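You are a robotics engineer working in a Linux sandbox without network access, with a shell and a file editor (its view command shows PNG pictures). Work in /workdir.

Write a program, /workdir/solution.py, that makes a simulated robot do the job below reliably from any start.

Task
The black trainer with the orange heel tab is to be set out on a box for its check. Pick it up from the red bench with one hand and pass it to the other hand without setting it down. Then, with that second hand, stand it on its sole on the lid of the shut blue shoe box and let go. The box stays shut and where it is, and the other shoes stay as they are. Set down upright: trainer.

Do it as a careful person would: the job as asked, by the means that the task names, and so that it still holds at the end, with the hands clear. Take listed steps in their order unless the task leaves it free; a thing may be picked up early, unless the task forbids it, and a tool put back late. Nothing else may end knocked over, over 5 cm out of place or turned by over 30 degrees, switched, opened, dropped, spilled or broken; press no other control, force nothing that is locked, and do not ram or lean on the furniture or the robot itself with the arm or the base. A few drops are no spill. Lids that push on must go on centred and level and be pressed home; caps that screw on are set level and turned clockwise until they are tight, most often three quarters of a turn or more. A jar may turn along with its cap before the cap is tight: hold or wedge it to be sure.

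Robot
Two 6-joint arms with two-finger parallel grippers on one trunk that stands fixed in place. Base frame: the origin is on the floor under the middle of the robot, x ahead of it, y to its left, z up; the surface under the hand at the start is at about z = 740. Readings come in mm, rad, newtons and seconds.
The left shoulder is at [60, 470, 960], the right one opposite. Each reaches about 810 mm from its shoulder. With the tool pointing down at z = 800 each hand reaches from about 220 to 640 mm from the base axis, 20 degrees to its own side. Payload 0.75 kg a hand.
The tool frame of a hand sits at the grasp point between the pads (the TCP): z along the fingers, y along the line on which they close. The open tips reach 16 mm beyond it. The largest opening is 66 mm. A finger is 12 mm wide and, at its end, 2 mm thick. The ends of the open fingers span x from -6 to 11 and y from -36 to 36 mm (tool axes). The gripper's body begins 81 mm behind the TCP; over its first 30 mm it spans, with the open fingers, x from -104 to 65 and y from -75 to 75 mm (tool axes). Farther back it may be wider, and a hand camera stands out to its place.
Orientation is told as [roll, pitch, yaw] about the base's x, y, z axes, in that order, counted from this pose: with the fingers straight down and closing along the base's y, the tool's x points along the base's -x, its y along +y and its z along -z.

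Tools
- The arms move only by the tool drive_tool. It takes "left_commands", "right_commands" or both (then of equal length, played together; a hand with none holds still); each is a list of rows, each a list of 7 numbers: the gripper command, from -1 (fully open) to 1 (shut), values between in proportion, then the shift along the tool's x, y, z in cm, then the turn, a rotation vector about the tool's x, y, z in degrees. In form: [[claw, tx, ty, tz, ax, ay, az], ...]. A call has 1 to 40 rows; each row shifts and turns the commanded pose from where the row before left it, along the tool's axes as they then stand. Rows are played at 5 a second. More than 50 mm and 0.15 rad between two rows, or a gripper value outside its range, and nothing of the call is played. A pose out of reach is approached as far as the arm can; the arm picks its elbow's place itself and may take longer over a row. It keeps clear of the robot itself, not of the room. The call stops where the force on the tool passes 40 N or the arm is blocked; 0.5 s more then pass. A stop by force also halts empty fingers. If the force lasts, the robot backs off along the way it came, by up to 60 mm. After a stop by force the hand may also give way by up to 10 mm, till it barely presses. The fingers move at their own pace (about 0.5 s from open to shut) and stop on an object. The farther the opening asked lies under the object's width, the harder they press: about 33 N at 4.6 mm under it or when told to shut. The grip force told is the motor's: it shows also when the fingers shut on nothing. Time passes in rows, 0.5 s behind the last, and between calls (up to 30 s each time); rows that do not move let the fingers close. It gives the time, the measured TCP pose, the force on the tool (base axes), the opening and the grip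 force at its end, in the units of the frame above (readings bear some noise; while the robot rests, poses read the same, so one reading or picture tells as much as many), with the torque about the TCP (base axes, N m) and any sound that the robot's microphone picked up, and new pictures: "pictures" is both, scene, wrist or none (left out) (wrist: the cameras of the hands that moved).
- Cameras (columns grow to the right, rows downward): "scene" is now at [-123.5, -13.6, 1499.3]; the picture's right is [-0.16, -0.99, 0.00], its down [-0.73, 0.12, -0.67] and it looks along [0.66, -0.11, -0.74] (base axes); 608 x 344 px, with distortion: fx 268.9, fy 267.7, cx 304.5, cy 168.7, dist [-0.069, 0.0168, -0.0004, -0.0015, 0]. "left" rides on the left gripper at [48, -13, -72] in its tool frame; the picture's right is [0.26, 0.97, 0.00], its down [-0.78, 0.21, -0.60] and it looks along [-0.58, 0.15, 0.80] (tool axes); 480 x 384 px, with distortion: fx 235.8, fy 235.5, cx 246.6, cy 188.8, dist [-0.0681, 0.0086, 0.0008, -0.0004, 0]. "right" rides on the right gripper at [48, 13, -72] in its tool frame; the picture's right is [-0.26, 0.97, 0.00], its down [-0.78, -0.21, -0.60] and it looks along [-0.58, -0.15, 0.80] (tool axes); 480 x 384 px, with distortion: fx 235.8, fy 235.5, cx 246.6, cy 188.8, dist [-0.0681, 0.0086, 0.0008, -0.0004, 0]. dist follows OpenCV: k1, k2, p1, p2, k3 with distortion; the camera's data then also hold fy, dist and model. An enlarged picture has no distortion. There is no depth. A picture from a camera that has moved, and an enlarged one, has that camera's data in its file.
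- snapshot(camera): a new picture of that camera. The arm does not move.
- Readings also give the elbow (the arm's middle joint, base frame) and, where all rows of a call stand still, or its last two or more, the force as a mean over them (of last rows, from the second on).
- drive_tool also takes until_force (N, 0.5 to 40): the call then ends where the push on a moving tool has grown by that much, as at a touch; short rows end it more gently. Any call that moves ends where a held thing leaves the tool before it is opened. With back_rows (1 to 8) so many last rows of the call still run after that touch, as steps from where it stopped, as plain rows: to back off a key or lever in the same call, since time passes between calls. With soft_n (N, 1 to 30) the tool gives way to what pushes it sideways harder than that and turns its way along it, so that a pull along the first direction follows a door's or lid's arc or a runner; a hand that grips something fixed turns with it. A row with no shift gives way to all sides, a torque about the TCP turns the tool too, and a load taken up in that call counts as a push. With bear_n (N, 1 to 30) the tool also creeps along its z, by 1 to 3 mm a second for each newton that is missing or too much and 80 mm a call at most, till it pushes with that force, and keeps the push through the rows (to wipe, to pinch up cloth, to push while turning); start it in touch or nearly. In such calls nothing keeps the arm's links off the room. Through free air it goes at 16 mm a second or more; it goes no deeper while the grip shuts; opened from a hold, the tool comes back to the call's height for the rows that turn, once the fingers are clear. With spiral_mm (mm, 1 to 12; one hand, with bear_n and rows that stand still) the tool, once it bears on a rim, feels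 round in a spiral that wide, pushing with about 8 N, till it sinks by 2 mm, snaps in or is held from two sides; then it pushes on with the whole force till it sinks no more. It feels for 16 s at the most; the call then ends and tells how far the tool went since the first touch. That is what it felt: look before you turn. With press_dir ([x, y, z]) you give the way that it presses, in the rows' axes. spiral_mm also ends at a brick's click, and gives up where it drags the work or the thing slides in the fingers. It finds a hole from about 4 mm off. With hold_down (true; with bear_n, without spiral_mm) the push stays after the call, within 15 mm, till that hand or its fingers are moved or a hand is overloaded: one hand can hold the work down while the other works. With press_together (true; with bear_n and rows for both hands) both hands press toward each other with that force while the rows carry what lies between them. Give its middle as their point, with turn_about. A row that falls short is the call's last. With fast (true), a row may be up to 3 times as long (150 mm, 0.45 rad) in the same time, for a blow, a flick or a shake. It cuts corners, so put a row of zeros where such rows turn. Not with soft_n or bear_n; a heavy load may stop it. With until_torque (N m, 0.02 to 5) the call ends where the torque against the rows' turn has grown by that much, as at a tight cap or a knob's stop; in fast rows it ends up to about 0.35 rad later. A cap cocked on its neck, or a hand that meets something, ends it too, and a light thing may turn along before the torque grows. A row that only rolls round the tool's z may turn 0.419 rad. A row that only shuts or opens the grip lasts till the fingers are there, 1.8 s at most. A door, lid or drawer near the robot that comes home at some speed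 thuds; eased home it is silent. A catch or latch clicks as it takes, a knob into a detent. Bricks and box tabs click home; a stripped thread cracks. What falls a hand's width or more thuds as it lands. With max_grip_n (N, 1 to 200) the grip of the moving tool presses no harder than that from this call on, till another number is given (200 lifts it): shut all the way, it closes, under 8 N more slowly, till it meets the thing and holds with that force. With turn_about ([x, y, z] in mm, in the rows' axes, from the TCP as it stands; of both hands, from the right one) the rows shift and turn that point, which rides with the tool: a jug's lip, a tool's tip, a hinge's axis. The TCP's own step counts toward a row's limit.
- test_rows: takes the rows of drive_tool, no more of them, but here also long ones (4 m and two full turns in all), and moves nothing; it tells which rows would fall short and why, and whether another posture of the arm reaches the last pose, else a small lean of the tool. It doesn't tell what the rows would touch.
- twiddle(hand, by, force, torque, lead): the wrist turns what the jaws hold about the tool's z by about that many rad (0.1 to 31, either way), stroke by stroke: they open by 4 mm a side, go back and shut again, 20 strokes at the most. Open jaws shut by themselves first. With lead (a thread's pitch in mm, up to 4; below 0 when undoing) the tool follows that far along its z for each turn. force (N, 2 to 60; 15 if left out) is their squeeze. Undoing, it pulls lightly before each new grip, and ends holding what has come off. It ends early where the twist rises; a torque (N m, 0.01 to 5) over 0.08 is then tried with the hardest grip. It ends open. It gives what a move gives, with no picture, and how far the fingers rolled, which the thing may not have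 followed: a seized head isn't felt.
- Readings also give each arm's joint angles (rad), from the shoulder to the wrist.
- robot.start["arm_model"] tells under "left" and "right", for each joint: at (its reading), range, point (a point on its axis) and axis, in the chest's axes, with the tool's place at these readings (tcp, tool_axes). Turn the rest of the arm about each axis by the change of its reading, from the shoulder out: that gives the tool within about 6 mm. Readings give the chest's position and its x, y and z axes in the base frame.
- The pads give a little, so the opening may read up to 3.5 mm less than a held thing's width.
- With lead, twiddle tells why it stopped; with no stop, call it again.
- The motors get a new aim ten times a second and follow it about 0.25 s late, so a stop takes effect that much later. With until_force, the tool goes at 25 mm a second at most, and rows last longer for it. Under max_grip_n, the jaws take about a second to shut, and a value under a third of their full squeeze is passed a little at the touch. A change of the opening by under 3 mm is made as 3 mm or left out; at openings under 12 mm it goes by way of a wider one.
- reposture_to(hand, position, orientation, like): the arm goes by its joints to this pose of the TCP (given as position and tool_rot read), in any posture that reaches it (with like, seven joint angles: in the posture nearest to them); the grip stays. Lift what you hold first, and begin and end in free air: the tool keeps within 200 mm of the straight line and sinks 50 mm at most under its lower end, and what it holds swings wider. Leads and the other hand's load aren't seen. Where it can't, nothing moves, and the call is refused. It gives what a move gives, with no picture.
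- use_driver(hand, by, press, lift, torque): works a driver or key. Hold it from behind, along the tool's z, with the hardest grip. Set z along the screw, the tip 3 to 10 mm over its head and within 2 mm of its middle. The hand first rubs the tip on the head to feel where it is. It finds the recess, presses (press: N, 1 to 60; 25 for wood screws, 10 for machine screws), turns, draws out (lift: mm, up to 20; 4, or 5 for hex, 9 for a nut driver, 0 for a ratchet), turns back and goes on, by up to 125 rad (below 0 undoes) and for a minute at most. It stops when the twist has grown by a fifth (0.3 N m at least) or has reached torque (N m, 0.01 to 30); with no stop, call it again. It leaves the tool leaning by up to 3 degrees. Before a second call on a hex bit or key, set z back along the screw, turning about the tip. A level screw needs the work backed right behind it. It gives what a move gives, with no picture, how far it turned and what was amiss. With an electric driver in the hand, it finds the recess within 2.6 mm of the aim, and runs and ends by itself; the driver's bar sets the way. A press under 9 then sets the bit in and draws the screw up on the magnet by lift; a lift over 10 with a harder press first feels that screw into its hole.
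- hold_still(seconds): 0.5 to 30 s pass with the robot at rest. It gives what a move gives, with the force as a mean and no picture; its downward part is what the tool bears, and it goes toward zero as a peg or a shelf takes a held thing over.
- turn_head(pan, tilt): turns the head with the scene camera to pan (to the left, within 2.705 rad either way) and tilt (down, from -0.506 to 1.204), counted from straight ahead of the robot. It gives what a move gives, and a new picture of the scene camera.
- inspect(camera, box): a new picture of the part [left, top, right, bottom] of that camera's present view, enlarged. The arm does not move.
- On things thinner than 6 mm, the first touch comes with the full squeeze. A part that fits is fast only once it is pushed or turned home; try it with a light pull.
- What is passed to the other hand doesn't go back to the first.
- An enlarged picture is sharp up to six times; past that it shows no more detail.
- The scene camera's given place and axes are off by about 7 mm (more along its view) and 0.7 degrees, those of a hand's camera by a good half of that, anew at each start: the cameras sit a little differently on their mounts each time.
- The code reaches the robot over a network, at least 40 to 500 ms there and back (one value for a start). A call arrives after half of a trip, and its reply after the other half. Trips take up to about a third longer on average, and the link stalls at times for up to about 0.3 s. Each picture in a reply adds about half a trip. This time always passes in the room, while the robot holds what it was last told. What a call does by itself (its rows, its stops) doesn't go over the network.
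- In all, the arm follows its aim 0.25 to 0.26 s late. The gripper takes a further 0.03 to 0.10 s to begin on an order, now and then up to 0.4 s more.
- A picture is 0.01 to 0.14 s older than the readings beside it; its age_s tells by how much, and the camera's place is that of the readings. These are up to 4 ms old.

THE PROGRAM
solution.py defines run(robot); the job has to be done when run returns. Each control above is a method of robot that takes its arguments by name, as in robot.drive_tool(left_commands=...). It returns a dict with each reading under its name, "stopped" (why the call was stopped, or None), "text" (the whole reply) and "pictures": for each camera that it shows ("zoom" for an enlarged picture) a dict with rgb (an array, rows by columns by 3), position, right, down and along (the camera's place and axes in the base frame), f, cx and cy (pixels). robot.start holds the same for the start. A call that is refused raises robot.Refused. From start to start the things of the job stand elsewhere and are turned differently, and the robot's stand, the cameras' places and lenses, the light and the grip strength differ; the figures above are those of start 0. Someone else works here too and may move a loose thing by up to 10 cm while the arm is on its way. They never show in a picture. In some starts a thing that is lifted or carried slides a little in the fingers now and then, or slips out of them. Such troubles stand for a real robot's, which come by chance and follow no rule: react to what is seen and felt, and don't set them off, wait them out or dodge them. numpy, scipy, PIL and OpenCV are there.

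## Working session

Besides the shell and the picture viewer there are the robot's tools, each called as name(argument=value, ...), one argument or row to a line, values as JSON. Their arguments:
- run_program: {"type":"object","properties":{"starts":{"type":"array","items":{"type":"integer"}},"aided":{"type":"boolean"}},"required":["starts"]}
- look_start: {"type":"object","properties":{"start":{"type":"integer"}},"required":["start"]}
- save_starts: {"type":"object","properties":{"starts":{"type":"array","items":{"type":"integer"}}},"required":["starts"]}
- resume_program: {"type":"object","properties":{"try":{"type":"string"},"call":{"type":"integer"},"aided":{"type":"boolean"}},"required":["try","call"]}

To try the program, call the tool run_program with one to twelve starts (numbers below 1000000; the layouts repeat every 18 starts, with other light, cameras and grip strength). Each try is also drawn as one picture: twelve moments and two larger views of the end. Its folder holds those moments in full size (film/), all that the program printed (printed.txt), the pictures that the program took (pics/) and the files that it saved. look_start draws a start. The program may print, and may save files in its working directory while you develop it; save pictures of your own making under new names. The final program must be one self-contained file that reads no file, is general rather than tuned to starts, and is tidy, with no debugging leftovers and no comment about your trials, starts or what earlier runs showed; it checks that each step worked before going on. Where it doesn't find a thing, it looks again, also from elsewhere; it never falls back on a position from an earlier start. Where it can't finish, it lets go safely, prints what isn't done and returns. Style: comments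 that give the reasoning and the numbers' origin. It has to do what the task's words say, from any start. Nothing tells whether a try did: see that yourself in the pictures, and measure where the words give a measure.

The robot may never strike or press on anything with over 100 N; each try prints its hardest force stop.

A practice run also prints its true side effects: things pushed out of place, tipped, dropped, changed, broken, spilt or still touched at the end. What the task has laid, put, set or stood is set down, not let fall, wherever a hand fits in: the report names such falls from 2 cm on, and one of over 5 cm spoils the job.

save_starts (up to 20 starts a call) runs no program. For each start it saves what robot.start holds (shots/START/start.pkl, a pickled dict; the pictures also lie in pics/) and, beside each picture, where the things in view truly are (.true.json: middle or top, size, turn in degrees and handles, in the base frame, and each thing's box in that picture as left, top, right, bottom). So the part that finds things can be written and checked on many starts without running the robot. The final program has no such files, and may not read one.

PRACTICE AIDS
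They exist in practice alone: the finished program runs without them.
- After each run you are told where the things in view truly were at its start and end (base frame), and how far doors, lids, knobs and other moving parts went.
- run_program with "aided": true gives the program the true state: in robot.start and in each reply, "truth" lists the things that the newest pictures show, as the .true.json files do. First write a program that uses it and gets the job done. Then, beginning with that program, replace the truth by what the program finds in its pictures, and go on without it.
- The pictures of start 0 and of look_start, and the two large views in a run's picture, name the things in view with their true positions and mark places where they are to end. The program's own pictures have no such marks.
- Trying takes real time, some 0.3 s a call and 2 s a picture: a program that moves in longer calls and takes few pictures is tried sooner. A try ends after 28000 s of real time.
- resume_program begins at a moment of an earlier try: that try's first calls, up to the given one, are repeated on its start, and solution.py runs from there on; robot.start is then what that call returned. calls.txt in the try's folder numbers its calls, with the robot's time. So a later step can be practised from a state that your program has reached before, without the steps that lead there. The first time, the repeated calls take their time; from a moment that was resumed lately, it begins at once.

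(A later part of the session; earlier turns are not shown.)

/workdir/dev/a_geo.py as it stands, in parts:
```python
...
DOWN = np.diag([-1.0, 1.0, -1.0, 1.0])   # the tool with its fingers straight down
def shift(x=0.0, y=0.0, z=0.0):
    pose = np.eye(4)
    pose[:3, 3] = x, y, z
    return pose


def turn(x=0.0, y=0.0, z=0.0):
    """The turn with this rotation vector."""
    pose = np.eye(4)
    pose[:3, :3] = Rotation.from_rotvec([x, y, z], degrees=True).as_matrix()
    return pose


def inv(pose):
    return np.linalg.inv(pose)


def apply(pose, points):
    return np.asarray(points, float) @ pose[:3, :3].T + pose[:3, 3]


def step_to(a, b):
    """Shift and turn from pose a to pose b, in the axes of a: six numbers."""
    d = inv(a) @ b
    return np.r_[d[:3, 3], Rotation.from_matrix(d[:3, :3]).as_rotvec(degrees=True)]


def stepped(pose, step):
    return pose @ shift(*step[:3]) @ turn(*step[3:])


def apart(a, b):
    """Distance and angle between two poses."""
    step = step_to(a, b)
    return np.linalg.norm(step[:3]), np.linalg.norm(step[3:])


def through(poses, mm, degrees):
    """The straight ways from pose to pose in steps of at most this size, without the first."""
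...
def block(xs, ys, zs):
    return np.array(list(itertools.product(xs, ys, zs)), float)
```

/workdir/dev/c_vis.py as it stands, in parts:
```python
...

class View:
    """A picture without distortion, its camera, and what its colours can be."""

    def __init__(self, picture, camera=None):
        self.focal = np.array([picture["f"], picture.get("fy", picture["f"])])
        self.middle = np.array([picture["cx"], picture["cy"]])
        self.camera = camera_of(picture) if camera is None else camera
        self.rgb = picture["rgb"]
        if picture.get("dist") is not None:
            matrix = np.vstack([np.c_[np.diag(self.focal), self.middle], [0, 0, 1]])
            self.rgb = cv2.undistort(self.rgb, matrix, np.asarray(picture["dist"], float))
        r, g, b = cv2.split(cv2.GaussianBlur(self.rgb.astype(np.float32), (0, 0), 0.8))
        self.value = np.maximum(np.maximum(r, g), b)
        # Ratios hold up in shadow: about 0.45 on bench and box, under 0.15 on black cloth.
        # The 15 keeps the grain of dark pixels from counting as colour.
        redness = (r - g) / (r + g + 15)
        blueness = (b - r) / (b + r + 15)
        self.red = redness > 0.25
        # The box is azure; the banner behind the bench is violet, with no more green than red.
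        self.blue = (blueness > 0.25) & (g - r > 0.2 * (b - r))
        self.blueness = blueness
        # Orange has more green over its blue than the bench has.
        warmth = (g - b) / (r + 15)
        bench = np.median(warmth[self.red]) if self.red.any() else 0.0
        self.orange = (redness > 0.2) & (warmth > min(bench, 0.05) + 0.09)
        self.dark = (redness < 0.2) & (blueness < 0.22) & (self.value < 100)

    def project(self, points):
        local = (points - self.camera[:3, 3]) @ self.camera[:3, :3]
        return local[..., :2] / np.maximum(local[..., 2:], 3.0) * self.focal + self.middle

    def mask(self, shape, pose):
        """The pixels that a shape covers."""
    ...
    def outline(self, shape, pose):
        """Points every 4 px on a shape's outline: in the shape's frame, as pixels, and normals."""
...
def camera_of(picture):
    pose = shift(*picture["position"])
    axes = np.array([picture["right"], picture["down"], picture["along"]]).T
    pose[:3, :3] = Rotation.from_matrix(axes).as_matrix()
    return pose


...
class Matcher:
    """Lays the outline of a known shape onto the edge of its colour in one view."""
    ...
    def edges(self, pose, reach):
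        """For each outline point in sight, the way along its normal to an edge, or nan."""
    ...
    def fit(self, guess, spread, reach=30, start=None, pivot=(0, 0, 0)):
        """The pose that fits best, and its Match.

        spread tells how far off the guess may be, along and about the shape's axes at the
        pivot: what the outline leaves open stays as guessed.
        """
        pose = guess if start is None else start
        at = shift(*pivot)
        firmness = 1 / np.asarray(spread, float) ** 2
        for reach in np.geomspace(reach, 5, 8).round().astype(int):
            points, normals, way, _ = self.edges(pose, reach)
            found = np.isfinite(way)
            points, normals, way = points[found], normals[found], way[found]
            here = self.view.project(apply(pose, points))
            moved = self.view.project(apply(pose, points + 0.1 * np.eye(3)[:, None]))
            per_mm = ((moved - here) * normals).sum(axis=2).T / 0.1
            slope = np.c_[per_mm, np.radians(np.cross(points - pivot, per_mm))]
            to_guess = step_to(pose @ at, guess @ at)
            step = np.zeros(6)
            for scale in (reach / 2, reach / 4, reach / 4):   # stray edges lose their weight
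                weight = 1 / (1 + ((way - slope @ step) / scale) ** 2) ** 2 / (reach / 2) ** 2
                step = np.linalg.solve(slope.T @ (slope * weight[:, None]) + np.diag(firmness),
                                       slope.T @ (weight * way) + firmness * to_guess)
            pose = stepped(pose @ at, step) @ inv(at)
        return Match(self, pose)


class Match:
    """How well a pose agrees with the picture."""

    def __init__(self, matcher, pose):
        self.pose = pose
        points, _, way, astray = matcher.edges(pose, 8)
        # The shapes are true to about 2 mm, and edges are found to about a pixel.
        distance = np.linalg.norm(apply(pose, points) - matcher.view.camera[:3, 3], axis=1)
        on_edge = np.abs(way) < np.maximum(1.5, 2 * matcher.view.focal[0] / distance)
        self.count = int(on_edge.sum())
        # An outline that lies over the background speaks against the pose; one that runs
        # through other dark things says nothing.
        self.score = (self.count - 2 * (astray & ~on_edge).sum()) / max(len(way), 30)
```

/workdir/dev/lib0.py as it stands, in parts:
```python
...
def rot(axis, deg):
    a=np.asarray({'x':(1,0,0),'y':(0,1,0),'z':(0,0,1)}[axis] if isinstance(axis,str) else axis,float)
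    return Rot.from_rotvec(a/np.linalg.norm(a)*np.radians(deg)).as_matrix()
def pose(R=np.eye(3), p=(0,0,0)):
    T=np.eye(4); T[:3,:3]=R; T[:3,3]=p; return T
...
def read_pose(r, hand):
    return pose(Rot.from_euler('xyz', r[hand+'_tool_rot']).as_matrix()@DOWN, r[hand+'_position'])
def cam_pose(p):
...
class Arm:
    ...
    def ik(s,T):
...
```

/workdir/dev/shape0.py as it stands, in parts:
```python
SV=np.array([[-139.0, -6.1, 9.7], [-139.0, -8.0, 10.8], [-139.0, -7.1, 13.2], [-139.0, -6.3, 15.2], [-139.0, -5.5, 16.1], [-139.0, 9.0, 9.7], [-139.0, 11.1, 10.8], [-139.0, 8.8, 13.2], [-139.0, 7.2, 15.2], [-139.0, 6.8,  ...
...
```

View /tmp/a.png

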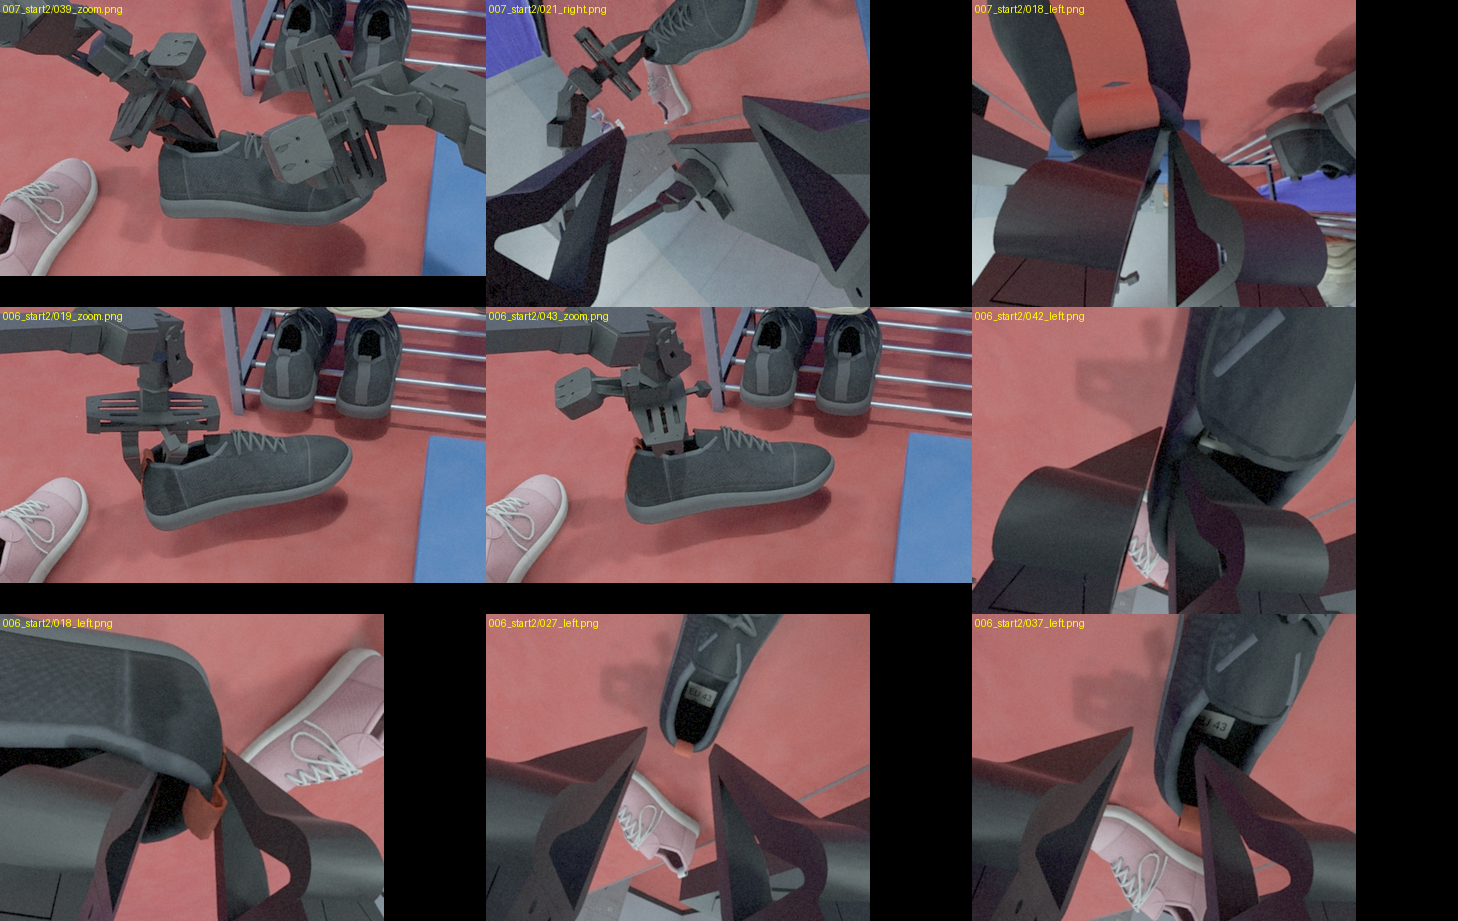

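```bash
cd /workdir/dev; cat > /tmp/t1.py <<'E'
import json,glob,pickle
exec(open('lib0.py').read()); exec(open('shape0.py').read())
S=SV.reshape(19,2,5,3)
for s in S:
    c=s[:,:,1].mean(0); h=(s[1,:,1]-s[0,:,1])/2
    print("    (%d, %.0f, %.0f, %.0f, %s),"%(s[0,0,0],s[0,0,2],s[0,4,2],c.mean(),', '.join('%.0f'%v for v in h)), np.round(c-c.mean(),1))
r=pickle.load(open('../shots/0/start.pkl','rb'))
A=Arm(r,'right'); print(A.range, A.crank)
for s in range(18):
    t=json.load(open(glob.glob(f'../shots/{s}/**/*scene*.true.json',recursive=True)[0]))
    t=t if isinstance(t,list) else t['things']
    b=[x for x in t if x['name']=='box lid'][0]; sh=[x for x in t if x['name'].startswith('orange')]
    out=[]
    for yaw in (-200,-180,-160,-140,-120,-90):
        H=pose(rot('z',yaw),[*b['centre'][:2],860])
        G2=pose(rot('y',-18)@np.array([[0,1,0],[0,0,-1],[-1,0,0]]).T,[90,-3,28])@pose(p=[0,0,-16])
        q=A.ik(H@G2)
        out.append('None' if q is None else ' '.join('%4.0f'%v for v in np.degrees(q)))
    print(s,b['centre'][:2],sh and (sh[0]['centre'][:2],sh[0]['yaw']),' | '.join(out[1:4]))
E
python /tmp/t1.py
```

```text
    (-139, 10, 16, 1, 8, 10, 8, 7, 6), [ 0.5  0.6 -0.1 -0.5 -0.3]
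    (-136, 6, 28, 1, 19, 22, 17, 11, 6), [ 0.3  0.5 -0.1 -0.6 -0.2]
    (-131, 1, 51, 1, 28, 30, 23, 15, 7), [ 0.2  0.2  0.1 -0.5  0. ]
    (-124, 1, 74, 1, 35, 37, 28, 19, 9), [ 0.1 -0.   0.1 -0.3  0.2]
    (-117, 0, 86, 1, 38, 40, 32, 23, 14), [-0.2 -0.3 -0.   0.4  0.2]
    (-100, 0, 90, 2, 40, 42, 36, 29, 22), [-0.4 -0.4 -0.3  1.   0.1]
    (-76, 0, 77, 3, 40, 42, 36, 31, 25), [ 0.   0.1 -0.5  0.7 -0.3]
    (-50, 0, 80, 3, 39, 41, 36, 31, 23), [ 0.5  0.6 -0.4 -0.3 -0.5]
    (-47, 0, 100, 4, 39, 40, 32, 20, 7), [ 0.6  0.6 -0.2 -0.8 -0.3]
    (-22, 0, 94, 4, 41, 42, 33, 21, 7), [ 0.4  0.4 -0.1 -0.5 -0.3]
    (-10, 0, 95, 3, 42, 43, 33, 20, 8), [ 0.3  0.3 -0.1  0.1 -0.6]
    (15, -0, 82, 2, 45, 46, 36, 22, 9), [ 0.3  0.2  0.   0.2 -0.7]
    (45, 0, 62, 1, 48, 49, 40, 25, 11), [-0.  -0.2  0.1  0.3 -0.2]
    (70, 1, 56, -1, 47, 48, 39, 25, 11), [-0.2 -0.3  0.   0.1  0.4]
    (95, 3, 51, -3, 42, 43, 35, 23, 11), [-0.2 -0.4 -0.2 -0.3  1.1]
    (112, 7, 47, -5, 34, 35, 29, 18, 8), [-0.3 -0.2 -0.2 -0.4  1.1]
    (125, 11, 39, -5, 24, 26, 21, 13, 5), [-0.3 -0.1 -0.1 -0.3  0.8]
    (134, 16, 29, -5, 13, 15, 12, 8, 4), [-0.2 -0.2 -0.  -0.1  0.5]
    (139, 19, 20, -5, 1, 3, 3, 3, 3), [-0.1 -0.1  0.   0.1  0.2]
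[[-3.05433  3.05433]
 [-1.81514  1.22173]
 [ 0.03491  3.10669]
 [-3.05433  3.05433]
 [-1.8326   2.19911]
 [-3.05433  3.05433]] 0.19602260359570645
0 [512.0, -150.0] ([424.0, 211.0], 105.0)   64   27  119 -101   61   54 |   52   19  136 -140   51   73 |   31   17  140  168   49   95
1 [460.0, -24.0] ([542.0, 379.0], 149.0)   77   39   92  -85   68   38 |   71   28  116 -113   53   55 |   56   22  130 -158   45   79
2 [410.0, -97.0] ([485.0, 216.0], -64.0)   82   29  114  -85   71   51 |   75   19  135 -114   59   65 |   57   13  148 -160   54   83
3 [511.0, -200.0] ([371.0, 83.0], 143.0)   60   22  129 -107   60   61 |   45   15  144 -150   53   79 |   20   14  145  156   53   98
4 [410.0, -82.0] ([414.0, 309.0], -102.0)   82   31  110  -84   71   49 |   76   20  132 -112   59   63 |   59   14  146 -158   53   82
5 [460.0, -12.0] ([362.0, 286.0], -44.0)   77   41   89  -84   69   37 |   71   29  114 -111   53   53 |   58   23  127 -155   44   77
6 [510.0, -61.0] ([395.0, 296.0], -39.0)   69   37   98  -91   63   42 |   61   26  119 -124   49   61 |   45   22  129 -173   43   86
7 [403.0, -150.0] ([345.0, 154.0], 110.0)   82   23  126  -88   70   57 |   74   14  146 -119   61   72 |   49    9  158 -170   59   88
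8 [460.0, -35.0] ([396.0, 370.0], -155.0)   77   38   95  -85   68   40 |   70   27  119 -114   53   57 |   55   21  132 -159   45   80
9 [410.0, -69.0] ([451.0, 269.0], -46.0)   82   32  107  -84   72   47 |   77   22  129 -111   58   62 |   60   15  143 -155   52   81
10 [460.0, -289.0] ([392.0, 139.0], 169.0)   60   12  150 -113   64   73 |   34    7  163 -165   63   87 |   -2    9  158  134   63  100
11 [510.0, -333.0] ([390.0, -12.0], -86.0)   42   12  151 -132   60   77 |   13    9  158  172   59   92 |  -13   14  147  120   61  107
12 [460.0, -229.0] ([357.0, 158.0], 24.0)   67   17  139 -104   64   66 |   50   10  155 -147   59   82 |   17   10  157  155   59   96
13 [420.0, -200.0] ([468.0, 113.0], 97.0)   77   19  136  -94   68   63 |   65   10  155 -131   62   78 |   32    8  161  171   61   92
14 [460.0, -42.0] ([421.0, 278.0], 165.0)   76   37   97  -86   68   41 |   70   26  120 -115   53   58 |   54   20  133 -161   46   81
15 [460.0, -92.0] ([371.0, 234.0], -166.0)   75   31  110  -90   67   48 |   67   21  131 -122   54   65 |   48   16  141 -170   50   86
16 [440.0, -150.0] ([527.0, 217.0], -45.0)   75   24  124  -93   67   57 |   65   15  144 -127   58   72 |   41   11  152 -179   56   90
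17 [460.0, -75.0] ([381.0, 280.0], -140.0)   75   33  106  -89   67   46 |   68   23  127 -119   54   63 |   50   17  138 -167   48   84
```

```bash
cd /workdir/dev; cat > /tmp/t2.py <<'E'
import pickle
exec(open('a_geo.py').read()); exec(open('c_vis.py').read())
ims=[]
for s in (0,1,3,6,9,14):
    r=pickle.load(open(f'../shots/{s}/start.pkl','rb'))
    v=View(r['pictures']['left' if s%2 else 'right'])
    im=v.rgb.copy()
    m=np.zeros_like(im); m[v.dark]=(0,0,255); m[(v.value<50)&~v.dark]=(0,255,0); m[(v.value>=50)&(v.value<70)&~v.dark]=(255,255,0); m[v.red&(v.value>=70)]=(200,0,0)
    ims.append(np.vstack([im[60:330],m[60:330]]))
cv2.imwrite('/tmp/a.png',np.vstack([np.hstack(ims[:3]),np.hstack(ims[3:])])[...,::-1])
E
python /tmp/t2.py
```

```text
(no output)
```

View /tmp/a.png

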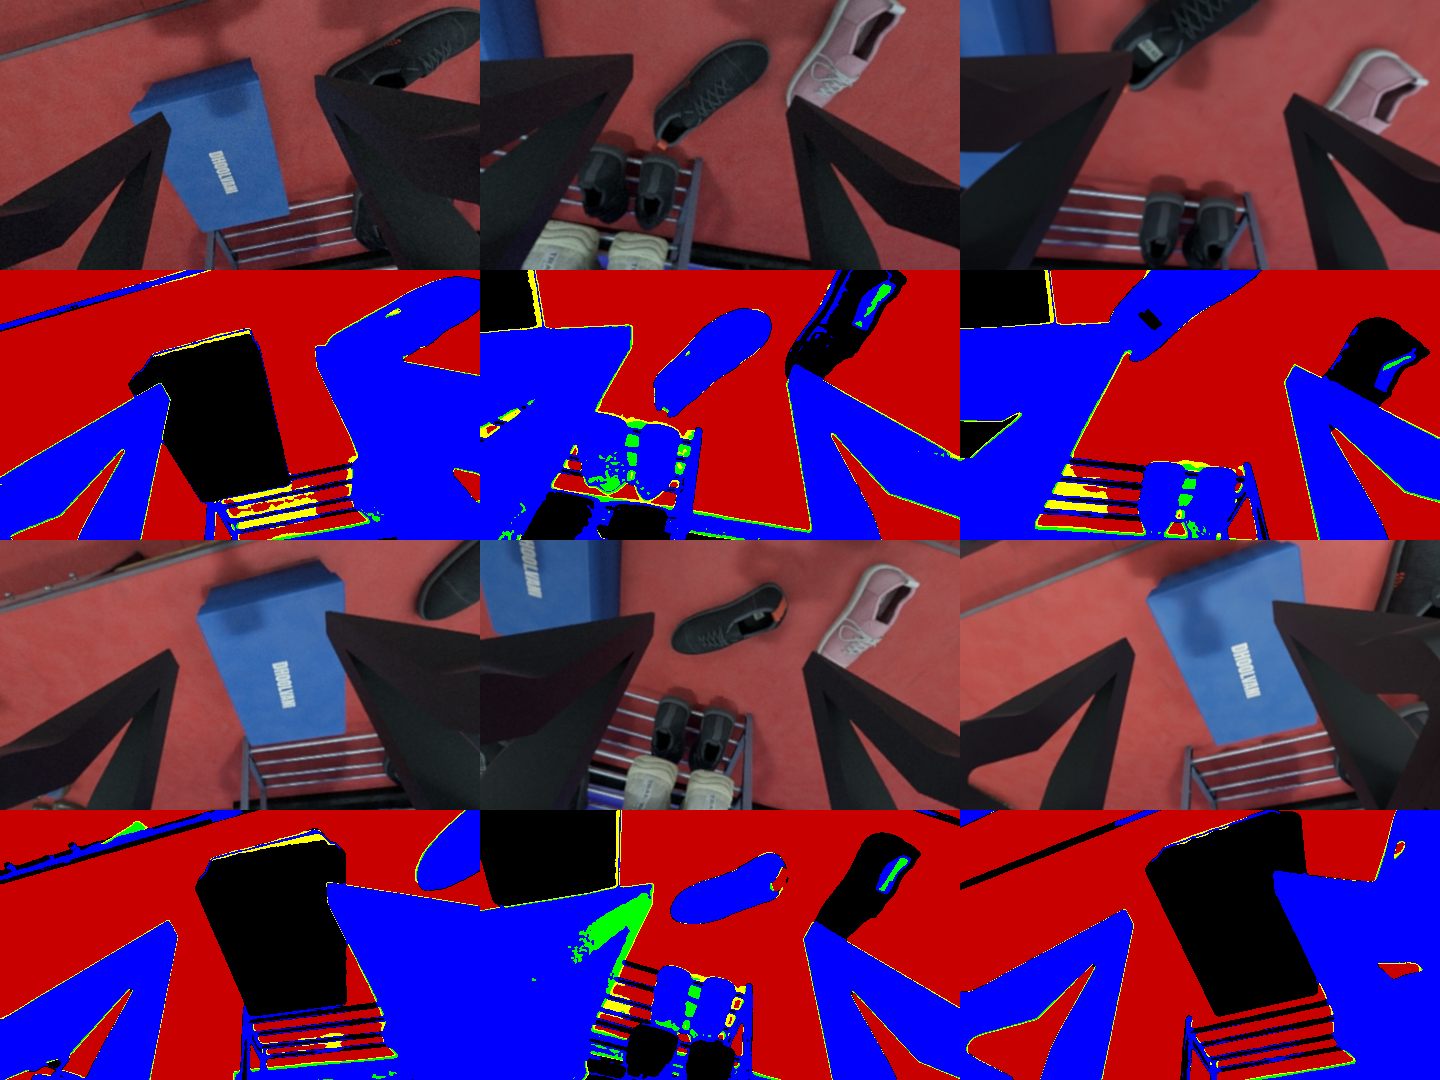

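```bash
cd /workdir/dev; cat > fitfinger.py <<'E'
import pickle
exec(open('a_geo.py').read()); exec(open('c_vis.py').read())
np.set_printoptions(suppress=True,precision=2,linewidth=150)
def tool_pose(r,h):
    T=shift(*r[h+'_position']); T[:3,:3]=Rotation.from_euler('xyz',r[h+'_tool_rot']).as_matrix(); return T@DOWN
def tips(w,p):
    a,b,c,d,e,f,g,h=p
    return [np.vstack([block((a,b),(w/2+h,w/2+g),(16,)),block((c,d),(w/2+e,w/2+f),(-45,))])*[1,s,1] for s in(1,-1)]
D=[]
for s in range(18):
    r=pickle.load(open(f'../shots/{s}/start.pkl','rb'))
    for h in('left','right'):
        D.append((s,h,View(r['pictures'][h],inv(tool_pose(r,h))@camera_of(r['pictures'][h])),r[h+'_width']))
def fitall(p):
    out=[]
    for s,h,v,w in D:
        m=Matcher(v,tips(w,p),v.dark|(v.value<50),v.value)
        out.append((m,m.fit(np.eye(4),[4,4,4,.4,.4,.4],30,pivot=v.camera[:3,3])))
    return out
p=np.array([-3,7,-30,22,5,27,2.5,0.])
for it in range(12):
    F=fitall(p); S=np.array([step_to(shift(*m.view.camera[:3,3]),f.pose@shift(*m.view.camera[:3,3])) for m,f in F])
    if it%3==2: print(p,np.mean([f.score for m,f in F]),S[::2].mean(0),S[1::2].mean(0),S.std(0))
    H=np.eye(8)*1e-1; g=np.zeros(8)
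    for (m,f),(s,h,v,w),st in zip(F,D,S):
        P,n,way,_=m.edges(f.pose,12); k=np.isfinite(way)&(P[:,2]>-25); P,n,way=P[k],n[k],way[k]
        here=v.project(apply(f.pose,P)); G=((v.project(apply(f.pose,P+0.1*np.eye(3)[:,None]))-here)*n).sum(2).T/0.1
        t=(16-P[:,2])/61; x0=p[0]*(1-t)+p[2]*t; x1=p[1]*(1-t)+p[3]*t; u=(P[:,0]-x0)/(x1-x0)
        y0=w/2+p[7]*(1-t)+p[4]*t; y1=w/2+p[6]*(1-t)+p[5]*t; q=(np.abs(P[:,1])-y0)/(y1-y0); gy=G[:,1]*np.sign(P[:,1]); gx=G[:,0]
        J=np.c_[gx*(1-u)*(1-t),gx*u*(1-t),gx*(1-u)*t,gx*u*t,gy*(1-q)*t,gy*q*t,gy*q*(1-t),gy*(1-q)*(1-t),G]
        W=1/(1+(way/2)**2)**2/4
        A=J.T@(J*W[:,None]); b=J.T@(W*way); A[8:,8:]+=np.eye(3)/9; b[8:]-=st[:3]/9
        K=A[:8,8:]@np.linalg.inv(A[8:,8:]); H+=A[:8,:8]-K@A[8:,:8]; g+=b[:8]-K@b[8:]
    p=p+np.linalg.solve(H,g)
print(np.round([f.score for m,f in F],2)); print(np.abs(S[:,:3]).max(0))
ims=[]
for m,f in F[:6]:
    im=(255*(m.view.rgb/255)**.6).astype(np.uint8)
    for q in m.view.outline(m.shape,f.pose)[1]: cv2.circle(im,tuple(np.round(q).astype(int)),1,(0,255,0),-1)
    ims.append(im)
cv2.imwrite('/tmp/a.png',np.vstack([np.hstack(ims[0::2]),np.hstack(ims[1::2])])[...,::-1])
E
python fitfinger.py
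```

```text
[ -1.88   7.86 -23.28  20.67   5.66  27.4    1.71  -0.2 ] 0.6150503410966485 [ 0.   -0.04 -0.37 -0.02  0.16  0.14] [ 0.23 -0.09  0.07  0.01  0.14 -0.  ] [3.29 2.92 3.69 0.1  0.12 0.16]
[ -1.48   8.27 -22.56  20.86   5.35  27.26   1.56  -0.31] 0.6187449047149756 [-0.1  -0.18 -0.51 -0.05  0.07  0.12] [ 0.11  0.04 -0.05  0.03  0.05  0.03] [3.27 2.9  3.66 0.11 0.12 0.16]
[ -1.4    8.34 -22.51  20.89   5.33  27.24   1.55  -0.32] 0.6188122176533196 [-0.11 -0.19 -0.52 -0.05  0.04  0.12] [ 0.09  0.05 -0.06  0.03  0.03  0.03] [3.27 2.9  3.66 0.11 0.12 0.15]
[ -1.38   8.36 -22.51  20.89   5.33  27.25   1.55  -0.32] 0.6178468467800894 [-0.12 -0.19 -0.53 -0.05  0.03  0.12] [ 0.09  0.05 -0.06  0.03  0.03  0.03] [3.27 2.9  3.66 0.11 0.12 0.15]
[0.63 0.5  0.67 0.86 0.52 0.53 0.65 0.64 0.66 0.61 0.61 0.53 0.61 0.77 0.68 0.66 0.56 0.56 0.62 0.76 0.57 0.62 0.62 0.74 0.67 0.74 0.65 0.46 0.67
 0.53 0.68 0.71 0.62 0.01 0.75 0.57]
[6.55 7.46 8.38]
```

View /tmp/a.png

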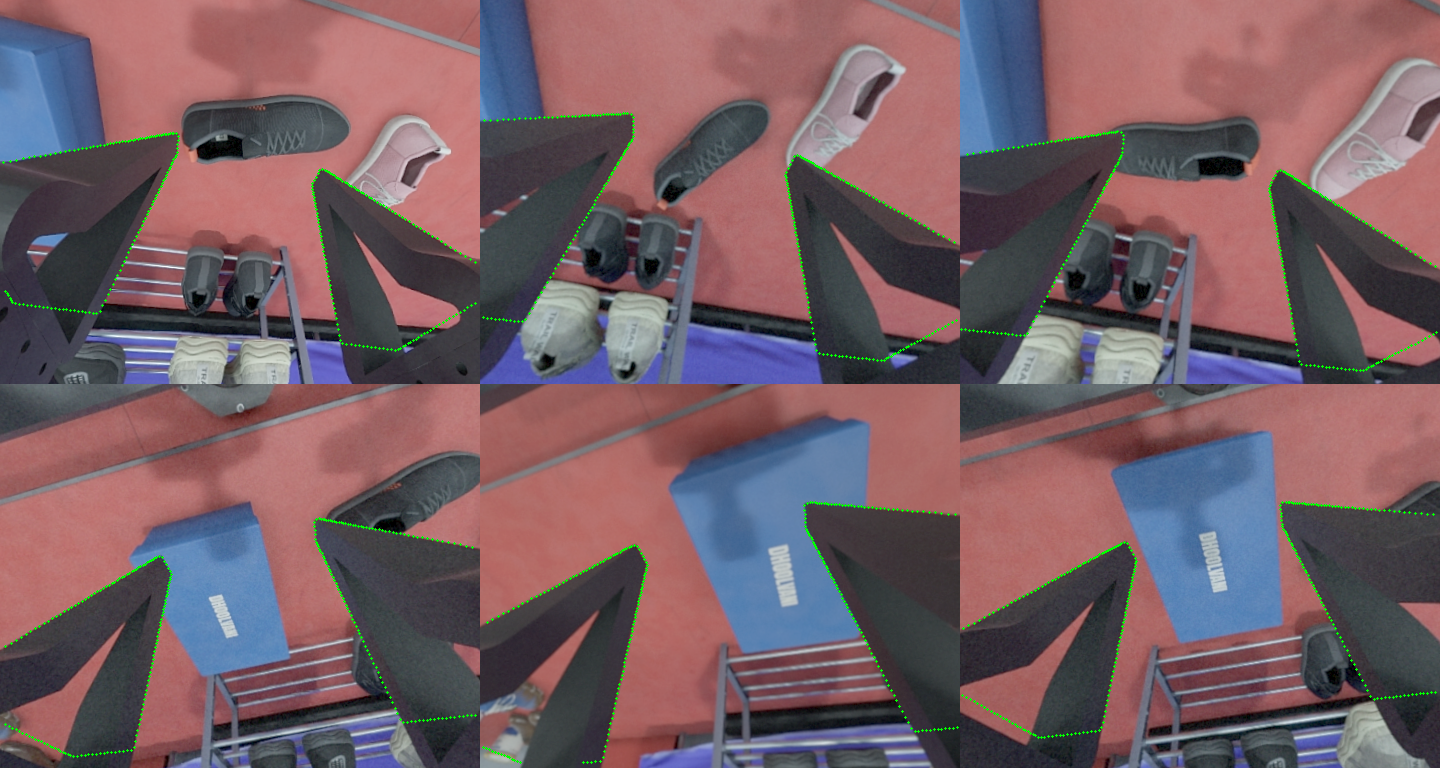

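```bash
cd /workdir/dev; rm -f shape.pkl; cat > b_shapes.py <<'E'

# ---------------------------------------------------------------- shapes
# A shape is a list of convex pieces, each given by its corners. The sizes of trainer, box and
# fingers are measured from their outlines in pictures.

BENCH = 740.0   # the given height of the work surface

# The trainer's frame: origin on the ground under its middle, x toward the toe, z up. Each
# cross-section gives x, underside, top, the y of its middle and half its width at five levels.
LEVELS = (0, 0.17, 0.55, 0.85, 1)
SECTIONS = [
    (-139, 10, 16, 1, 8, 10, 8, 7, 6),
    (-136, 6, 28, 1, 19, 22, 17, 11, 6),
    (-131, 1, 51, 1, 28, 30, 23, 15, 7),
    (-124, 1, 74, 1, 35, 37, 28, 19, 9),
    (-117, 0, 86, 1, 38, 40, 32, 23, 14),
    (-100, 0, 90, 2, 40, 42, 36, 29, 22),
    (-76, 0, 77, 3, 40, 42, 36, 31, 25),
    (-50, 0, 80, 3, 39, 41, 36, 31, 23),
    (-47, 0, 100, 4, 39, 40, 32, 20, 7),
    (-10, 0, 95, 3, 42, 43, 33, 20, 8),
    (15, 0, 82, 2, 45, 46, 36, 22, 9),
    (45, 0, 62, 1, 48, 49, 40, 25, 11),
    (70, 1, 56, -1, 47, 48, 39, 25, 11),
    (95, 3, 51, -3, 42, 43, 35, 23, 11),
    (112, 7, 47, -5, 34, 35, 29, 18, 8),
    (125, 11, 39, -5, 24, 26, 21, 13, 5),
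    (134, 16, 29, -5, 13, 15, 12, 8, 4),
    (139, 19, 20, -5, 1, 3, 3, 3, 3),
]
RINGS = [np.array([(x, middle + side * half, low + (high - low) * level)
                   for half, level in zip(halves, LEVELS) for side in (-1, 1)], float)
         for x, low, high, middle, *halves in SECTIONS]
TRAINER = [np.vstack(pair) for pair in zip(RINGS, RINGS[1:])]
HEEL_TAB = [block((-134, -108), (-11, 14), (70, 108))]

LID = 120.0     # the top of the lid over the bench
BOX = [block((-159.5, 159.5), (-99.5, 99.5), (84, LID)),
       block((-155.5, 155.5), (-95.5, 95.5), (0, 84))]

TIPS = shift(3.5, 0, 16)    # the middle between the fingertips in the tool's frame


def fingers(opening):
    """The two wedges that are the front 60 mm of the fingers."""
    wedge = np.vstack([block((-1.4, 8.4), (-0.3, 1.6), (16,)),
                       block((-22.5, 21), (5.3, 27.2), (-45,))]) + (0, opening / 2, 0)
    return [wedge, wedge * (1, -1, 1)]


def gripper(opening):
    """Fingers, their roots, the rail, the camera, the housing opposite it, and the wrist."""
    root = block((-27, 27), (3, 30), (-35, -75)) + (0, opening / 2, 0)
    return fingers(opening) + [
        root, root * (1, -1, 1),
        block((-25, 25), (-75, 75), (-75, -100)),
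        block((25, 65), (-25, 25), (-72, -110)),
        block((-25, -120), (-25, 25), (-88, -135)),
        block((-30, 30), (-30, 30), (-100, -230))]


def grown(shape, margin):
    cube = block(*[(-margin, margin)] * 3)
    return [(piece[:, None] + cube).reshape(-1, 3) for piece in shape]

E
python - <<'E'
s=open('c_vis.py').read()
s=s.replace("""        self.dark = (redness < 0.2) & (blueness < 0.22) & (self.value < 100)
""","""        self.dark = (redness < 0.2) & (blueness < 0.22) & (self.value < 100)
""")
s=s.replace('''        return Match(self, pose)

''','''        return Match(self, pose)

    def search(self, guess, spread, pivot=(0, 0, 0), tries=25):
        """The best of several fits that begin at poses scattered round the guess."""
        scatter = np.random.default_rng(0)
        at = shift(*pivot)
        best = self.fit(guess, spread, pivot=pivot)
        for _ in range(tries):
            if best.score > CERTAIN:
                break
            start = stepped(guess @ at, scatter.normal(0, spread)) @ inv(at)
            best = max(best, self.fit(guess, spread, start=start, pivot=pivot), key=Match.worth)
        return best

''')
s+='''
    def worth(self):
        return self.score
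'''
s=s.replace('class View:','CERTAIN = 0.75\n\n\nclass View:',1)
open('c_vis.py','w').write(s.replace('\n\n\n    def worth','\n\n    def worth')+'\n')
E
cat > e_hand.py <<'E'

# ---------------------------------------------------------------- moving

class Trouble(Exception):
    """A step did not work."""


class Hand:
    """One arm with its gripper and camera."""

    WIDEST = 66.0

    def __init__(self, robot, readings, side):
        """readings is shared by both hands and always holds the newest reply."""
        self.robot, self.readings, self.side = robot, readings, side
        self.aim = self.pose            # the commanded pose, from which rows are counted
        self.opening = self.WIDEST      # the commanded opening
        self.told_mount = inv(self.pose) @ camera_of(robot.start["pictures"][side])
        self.mount = self.told_mount

        model = robot.start["arm_model"][side]
        _, shoulder, _, elbow, _, wrist, _ = np.array(model["point"])
        self.shoulder = shoulder + robot.start["chest position"]
        self.links = np.linalg.norm(np.diff([shoulder, elbow, wrist, model["tcp"]], axis=0), axis=1)
        self.ranges = np.degrees(np.delete(model["range"], 2, axis=0))   # the third never moves
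        # The upper arm is cranked: the line to the elbow leans more than the shoulder reads.
        upper = elbow - shoulder
        self.crank = np.arctan2(np.cross([0, 0, 1], upper) @ model["axis"][1], upper[2])
        self.crank -= model["at"][1]

    @property
    def pose(self):
        pose = shift(*self.readings[self.side + "_position"])
        angles = self.readings[self.side + "_tool_rot"]
        pose[:3, :3] = Rotation.from_euler("xyz", angles).as_matrix()
        return pose @ DOWN

    @property
    def width(self):
        return self.readings[self.side + "_width"]

    def joints(self, pose):
        """The joint angles for a pose, elbow up; the elbow is straight where it is too far."""
        upper, fore, tool = self.links
        wrist = pose[:3, 3] - tool * pose[:3, 2] - self.shoulder
        span = min(np.linalg.norm(wrist), upper + fore - 0.01)
        swing = np.arctan2(wrist[1], wrist[0])
        lean = np.arctan2(np.hypot(*wrist[:2]), wrist[2])
        up = np.arccos((upper ** 2 + span ** 2 - fore ** 2) / (2 * upper * span))
        down = np.arccos((fore ** 2 + span ** 2 - upper ** 2) / (2 * fore * span))
        rest = Rotation.from_euler("ZY", [swing, lean + down]).as_matrix().T @ pose[:3, :3]
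        return np.degrees([swing, lean - up - self.crank, up + down + self.crank,
                           np.arctan2(rest[1, 2], rest[0, 2]), np.arccos(rest[2, 2].clip(-1, 1)),
                           np.arctan2(rest[2, 1], -rest[2, 0])])

    def pose_at(self, joints):
        swing, lift, bend, roll, pitch, twist = joints
        upper, fore, tool = self.links
        crank = np.degrees(self.crank)
        return (shift(*self.shoulder) @ turn(z=swing) @ turn(y=lift + crank) @ shift(z=upper)
                @ turn(y=bend - crank) @ shift(z=fore)
                @ turn(z=roll) @ turn(y=pitch) @ turn(z=twist) @ shift(z=tool))

    def leeway(self, poses):
        """The least angle that any joint has to spare on the way through these poses.

        A straight elbow and a straight wrist count as limits, since the arm cannot follow
        a line through them.
        """
        joints = np.array([self.joints(pose) for pose in poses[:1] + through(poses, 25, 6)])
        joints = np.unwrap(joints, period=360, axis=0)
        return min((joints - self.ranges[:, 0]).min(), (self.ranges[:, 1] - joints).min(),
                   joints[:, 2].min() - 25, joints[:, 4].min() - 8)

    def drive(self, path, opening=None):
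        """Plays one row for each pose."""
        if opening is not None:
            self.opening = opening
        claw = 1 - 2 * self.opening / self.WIDEST
        for first in range(0, len(path), 40):
            part = path[first:first + 40]
            steps = [step_to(a, b) for a, b in zip([self.aim] + part, part)]
            rows = [np.r_[claw, step[:3] / 10, step[3:]].tolist() for step in steps]
            reply = self.robot.drive_tool(**{self.side + "_commands": rows})
            self.readings.update(reply)
            if reply["stopped"] or "commanded pose is now" in reply["text"]:
                self.aim = self.pose
                raise Trouble(reply["stopped"] or f"the {self.side} arm fell short")
            self.aim = part[-1]

    def move(self, *poses, mm=20, degrees=5):
        """Moves the aim in straight lines, by so much a row."""
        self.drive(through([self.aim, *poses], mm, degrees))

    def swing(self, goal):
        """Goes through free air with all joints turning evenly, so that none meets a limit."""
        way = np.linspace(self.joints(self.aim), self.joints(goal), 200)
        path = [self.aim]
        for pose in map(self.pose_at, way):
            distance, angle = apart(path[-1], pose)
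            if distance > 32 or angle > 6:
                path.append(pose)
        self.drive(through(path + [goal], 45, 8.4))     # a row's limits: 50 mm and 8.6 degrees

    def allowing_for_sag(self, goal):
        """The aim that brings the tool to the goal if it trails as it does now."""
        aim = goal @ inv(self.pose) @ self.aim
        aim[:3, 3] = goal[:3, 3] + np.clip(self.aim[:3, 3] - self.pose[:3, 3], -30, 30)
        return aim

    def reach(self, goal, within=2.5, tries=4, mm=15):
        """Moves, and corrects for the soft joints, until the tool reads the goal."""
        for _ in range(tries):
            distance, angle = apart(self.pose, goal)
            if distance < within and angle < within:
                break
            aim = self.allowing_for_sag(goal)
            self.move(aim, aim, mm=mm)

    def grip(self, opening):
        self.drive([self.aim] * 3, opening)

    def look(self):
        """The view of the hand's camera, and the pixels that the fingers hide in it."""
        picture = self.robot.snapshot(camera=self.side)["pictures"][self.side]
        tool = camera_of(picture) @ inv(self.told_mount)
        view = View(picture, tool @ self.mount)
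        return view, view.mask(grown(gripper(self.width)[:4], 1.5), tool)

    def calibrate(self):
        """Finds where the camera sits on the hand from the outline of the open fingers."""
        picture = self.robot.snapshot(camera=self.side)["pictures"][self.side]
        view = View(picture, self.told_mount)
        # The fingers mirror the red of the bench, but stay darker than any shadow on it.
        matcher = Matcher(view, fingers(self.width), view.dark | (view.value < 50), view.value)
        match = matcher.search(np.eye(4), (4, 4, 4, 0.4, 0.4, 0.4), self.told_mount[:3, 3])
        if match.score > 0.35:
            self.mount = inv(match.pose) @ self.told_mount
        return match.score > 0.35

E
cat > x_log.py <<'E'

import pickle
np.set_printoptions(suppress=True, precision=1, linewidth=200)
def fmt(T):
    return f"{T[:3,3]} ypr {Rotation.from_matrix(T[:3,:3]).as_euler('ZYX',degrees=True)}"
def truth(r, name='orange'):
    for t in r.get('truth', []):
        if t['name'].startswith(name): return t
def true_pose(r, name='orange'):
    t = truth(r, name)
    return shift(*t['centre'][:2], t['foot_top_z'][0]) @ turn(z=t['yaw'])
def tstr(r):
    t = truth(r)
    return t and (t['centre'], t['yaw'], t['tilt'], t['foot_top_z'])
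E
cat > e6.py <<'E'

def heel_grip(z, lean, flip):
    x = np.interp(z, [50, 74], [-127, -120])
    return shift(x, 1.5, z) @ turn(y=lean) @ turn(z=90 * flip) @ DOWN @ inv(TIPS)

def zoom(robot, scene, points, hands):
    px = scene.project(points)
    lo, hi = np.maximum(px.min(0) - 18, 0), np.minimum(px.max(0) + 18, [608, 344])
    r = robot.inspect(camera='scene', box=[int(v) for v in (*lo, *hi)])
    v = View(r['pictures']['zoom'])
    hid = sum(v.mask(grown(gripper(h.width), 8), h.pose) for h in hands)
    return v, hid, r

def run(robot):
    R = dict(robot.start); L, Rt = Hand(robot, R, 'left'), Hand(robot, R, 'right')
    print(apart(L.pose_at(L.joints(L.pose)), L.pose))
    L.swing(shift(300, 560, 1090) @ DOWN); Rt.swing(shift(300, -480, 1090) @ DOWN)
    print(L.calibrate(), Rt.calibrate(), step_to(L.told_mount, L.mount), step_to(Rt.told_mount, Rt.mount))
    r = robot.turn_head(pan=0.0, tilt=0.9); scene = View(r['pictures']['scene'])
    for z, lean in [(68, 22), (58, 20), (48, 18), (40, 18)]:
        S = true_pose(robot.snapshot(camera='scene'))
        G = max((heel_grip(z, lean, f) for f in (1, -1)), key=lambda G: L.leeway([S @ G]))
        print('=====', z, lean)
        L.opening = 40
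        L.swing(S @ G @ shift(z=-130))
        for back in (80, 104 - z + 8, 0):
            v, hid = L.look()
            m = Matcher(v, TRAINER, v.dark | v.orange, v.value, hid).search(S, (15, 15, 10, 3, 3, 4), (-100, 0, 50))
            S = m.pose
            print('seen', m.count, round(m.score, 2), fmt(S), 'err', step_to(S @ G, L.pose))
            L.reach(S @ G @ shift(z=-back), tries=3 if back else 2)
        X = inv(G)
        def show(tag):
            nonlocal X
            v, hid = L.look()
            m = Matcher(v, TRAINER, v.dark | v.orange, v.value, hid).search(L.pose @ X, (5, 5, 5, 5, 5, 5), (-120, 0, 70), tries=8)
            X = inv(L.pose) @ m.pose
            v, hid, r = zoom(robot, scene, apply(m.pose, np.vstack(RINGS)), [L])
            m2 = Matcher(v, TRAINER, v.dark | v.orange, v.value, hid).search(m.pose, (15, 15, 15, 6, 6, 6), (-120, 0, 70))
            print(tag, R['time'], 'w', L.width, m.count, round(m.score, 2), 'tip', (inv(m.pose) @ L.pose @ TIPS)[:3, 3], 'err', step_to(m.pose @ G, L.pose), '\n      wrist', fmt(m.pose), 'scene', v.rgb.shape, m2.count, round(m2.score, 2), fmt(m2.pose), tstr(r))
        show('down')
        L.grip(0); show('shut')
        C = L.aim.copy()
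        try:
            L.move(shift(z=70) @ C, mm=12); show('lifted')
            for i in range(2):
                L.move(shift(-60, 0, 90) @ C, shift(z=70) @ C, mm=30); L.drive([L.aim] * 30); show('shaken')
            L.move(C, mm=10)
        except Trouble as e: print(e)
        L.grip(36)
        L.move(C @ shift(z=-140), mm=15)
E
cat a_geo.py b_shapes.py c_vis.py e_hand.py x_log.py e6.py > ../solution.py; python -c "exec(open('../solution.py').read())"
```

```text
(no output)
```

run_program(
  starts=[2,9],
  aided=true,
)

```text
start 2: the program crashed; ended at 170 s after 107 calls; force stops 1, the hardest at 55 N; side effects: none; picture: runs/008_start2/film.png
truly, at the start (base frame, mm): orange-tabbed trainer middle [485.0, 216.0, 792.0], turned -64.0 degrees; box lid middle [410.0, -97.0, 842.0], turned 0.0 degrees; shoe box middle [410.0, -97.0, 798.0], turned 0.0 degrees; gym shoe middle [370.0, 501.0, 790.0], turned 0.0 degrees; trail shoe middle [788.0, 231.0, 1017.0], turned 1.0 degrees; green-striped trainer middle [781.0, 232.0, 1187.0], turned 0.0 degrees; trail shoe middle [790.0, 118.0, 1017.0], turned -1.0 degrees
truly, at the end (base frame, mm): orange-tabbed trainer middle [388.0, 233.0, 793.0], turned -67.0 degrees; box lid middle [410.0, -97.0, 842.0], turned 0.0 degrees; gym shoe middle [370.0, 501.0, 790.0], turned 0.0 degrees; shoe box middle [410.0, -97.0, 798.0], turned 0.0 degrees; mesh trainer middle [788.0, 221.0, 841.0], turned 1.0 degrees
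  3.5   0.5] scene (346, 608, 3) 171 0.92 [384.3 222.7 752.5] ypr [-67.4   1.1   0.3] ([387.0, 223.0, 792.0], -68.0, 0, [740.0, 844.0])
shut 130.2 w 22.6 117 0.76 tip [-121.6    2.2   45.1] err [-1.2 -5.8  1.2  0.8  1.8  0.8] 
      wrist [381.3 231.4 738.8] ypr [-70.5   3.6   1.5] scene (346, 608, 3) 168 0.86 [379.  227.9 759.6] ypr [-67.6   0.9   3.1] ([385.0, 232.0, 793.0], -68.0, 1, [740.0, 847.0])
lifted 132.6 w 22.1 119 0.77 tip [-122.2    2.1   45. ] err [-1.  -5.5  1.5  0.3  1.7  0.9] 
      wrist [370.1 242.4 786.5] ypr [-70.    5.9  -0.4] scene (346, 608, 3) 178 0.98 [370.6 240.3 800.7] ypr [-67.5   2.3   0.2] ([375.0, 240.0, 840.0], -67.0, 2, [784.0, 897.0])
shaken 141.7 w 22.1 114 0.71 tip [-122.6    2.2   45.4] err [-1.2 -5.1  1.2 -0.1  1.6  0.9] 
      wrist [375.1 238.6 801.5] ypr [-69.8   4.    0.5] scene (346, 608, 3) 178 0.98 [375.8 237.3 814.9] ypr [-67.    0.6  -0. ] ([379.0, 239.0, 856.0], -67.0, 1, [801.0, 910.0])
shaken 151.2 w 21.6 112 0.8 tip [-122.7    2.4   45.4] err [-1.3 -5.1  1.3 -0.5  1.2  0.8] 
      wrist [375.1 237.3 801.7] ypr [-69.7   3.7   0.2] scene (346, 608, 3) 179 0.98 [375.8 235.8 815.1] ypr [-67.    0.3  -0.3] ([379.0, 237.0, 856.0], -67.0, 2, [800.0, 911.0])
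===== 40 18
seen 146 0.65 [381.5 237.  738.3] ypr [-69.8   1.1  -0.7] err [   3.9   -6.2 -126.2    0.1    1.    -3.4]
seen 89 0.43 [379.4 235.4 737.1] ypr [-70.3   2.5  -0.8] err [ -1.4   5.2 -75.6   1.1   0.2  -0.4]
seen 103 0.59 [381.3 235.2 737.8] ypr [-69.5   2.8  -0.6] err [  1.5   1.1 -69.5   0.1   0.1   1. ]
Traceback (most recent call last):
  File "solution.py", line 489, in run
    L.reach(S @ G @ shift(z=-back), tries=3 if back else 2)
    ~~~~~~~^^^^^^^^^^^^^^^^^^^^^^^^^^^^^^^^^^^^^^^^^^^^^^^^
  File "solution.py", line 422, in reach
    self.move(aim, aim, mm=mm)
    ~~~~~~~~~^^^^^^^^^^^^^^^^^
  File "solution.py", line 397, in move
    self.drive(through([self.aim, *poses], mm, degrees))
    ~~~~~~~~~~^^^^^^^^^^^^^^^^^^^^^^^^^^^^^^^^^^^^^^^^^^
  File "solution.py", line 392, in drive
    raise Trouble(reply["stopped"] or f"the {self.side} arm fell short")
<run_path>.Trouble: stopped in row 3 (left hand): the force on the tool passed its limit at 55 N (the readings are from after the stop); the commanded pose is now the measured one

start 9: the program crashed; ended at 132 s after 77 calls; force stops 1, the hardest at 49 N; side effects: shoe orange l is still touched; picture: runs/008_start9/film.png
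truly, at the start (base frame, mm): orange-tabbed trainer middle [451.0, 269.0, 792.0], turned -46.0 degrees; box lid middle [410.0, -69.0, 842.0], turned 0.0 degrees; shoe box middle [410.0, -69.0, 798.0], turned 0.0 degrees
truly, at the end (base frame, mm): orange-tabbed trainer middle [346.0, 298.0, 795.0], turned -61.0 degrees; box lid middle [410.0, -69.0, 842.0], turned 0.0 degrees; gym shoe middle [370.0, 529.0, 790.0], turned 0.0 degrees
8.7   6.1   2.7] scene (346, 608, 3) 198 0.88 [332.3 277.8 737.7] ypr [-51.7   3.6   0.1] ([354.0, 287.0, 793.0], -55.0, 2, [740.0, 847.0])
shut 88.4 w 19.1 81 0.64 tip [-125.4    0.1   55.2] err [ 0.4  2.2  3.3  8.   3.9 -4.1] 
      wrist [346.7 302.  718.7] ypr [-63.   12.6   6.2] scene (346, 608, 3) 194 0.75 [330.6 285.7 737.7] ypr [-53.7   1.1   3.7] ([349.0, 294.0, 794.0], -55.0, 1, [739.0, 849.0])
lifted 91.4 w 18.7 102 0.78 tip [-125.2    2.6   55.6] err [-3.7  1.9  3.4  6.4  9.8 -5.2] 
      wrist [333.3 305.6 777.2] ypr [-66.2  13.4   9.7] scene (346, 608, 3) 221 0.93 [321.9 289.4 790.1] ypr [-55.4   0.5  -0.5] ([338.0, 294.0, 852.0], -56.0, 2, [797.0, 908.0])
shaken 100.9 w 18.7 111 0.86 tip [-126.     2.8   55.5] err [-3.9  2.4  3.8  5.9 10.  -5.4] 
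      wrist [338.  301.  787.3] ypr [-66.2  11.8  10.6] scene (346, 608, 3) 220 0.91 [327.  286.6 799.8] ypr [-54.5  -0.4   0.7] ([341.0, 292.0, 862.0], -56.0, 3, [803.0, 922.0])
shaken 110.3 w 18.4 108 0.85 tip [-126.5    2.8   55.2] err [-3.9  2.7  4.2  5.5  9.8 -5.4] 
      wrist [338.7 299.8 788.9] ypr [-66.2  11.3  10.4] scene (346, 608, 3) 219 0.89 [328.  286.6 801.5] ypr [-54.6  -1.1   1.3] ([342.0, 292.0, 864.0], -56.0, 3, [804.0, 925.0])
===== 48 18
seen 149 0.66 [356.5 317.1 734.6] ypr [-61.    3.    2.8] err [  20.   -10.9 -133.8    2.     5.3   -5.6]
seen 98 0.4 [349.2 312.7 727.4] ypr [-61.3   5.    2.3] err [ -6.9   7.5 -79.    1.8  -0.2  -0.2]
seen 89 0.47 [348.9 305.7 732.6] ypr [-62.4   4.8   2.9] err [ -3.    2.5 -57.9  -0.3   1.   -0.8]
Traceback (most recent call last):
  File "solution.py", line 489, in run
    L.reach(S @ G @ shift(z=-back), tries=3 if back else 2)
    ~~~~~~~^^^^^^^^^^^^^^^^^^^^^^^^^^^^^^^^^^^^^^^^^^^^^^^^
  File "solution.py", line 422, in reach
    self.move(aim, aim, mm=mm)
    ~~~~~~~~~^^^^^^^^^^^^^^^^^
  File "solution.py", line 397, in move
    self.drive(through([self.aim, *poses], mm, degrees))
    ~~~~~~~~~~^^^^^^^^^^^^^^^^^^^^^^^^^^^^^^^^^^^^^^^^^^
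  File "solution.py", line 392, in drive
    raise Trouble(reply["stopped"] or f"the {self.side} arm fell short")
<run_path>.Trouble: stopped in row 2 (left hand): the force on the tool passed its limit at 49 N (the readings are from after the stop); the commanded pose is now the measured one
```

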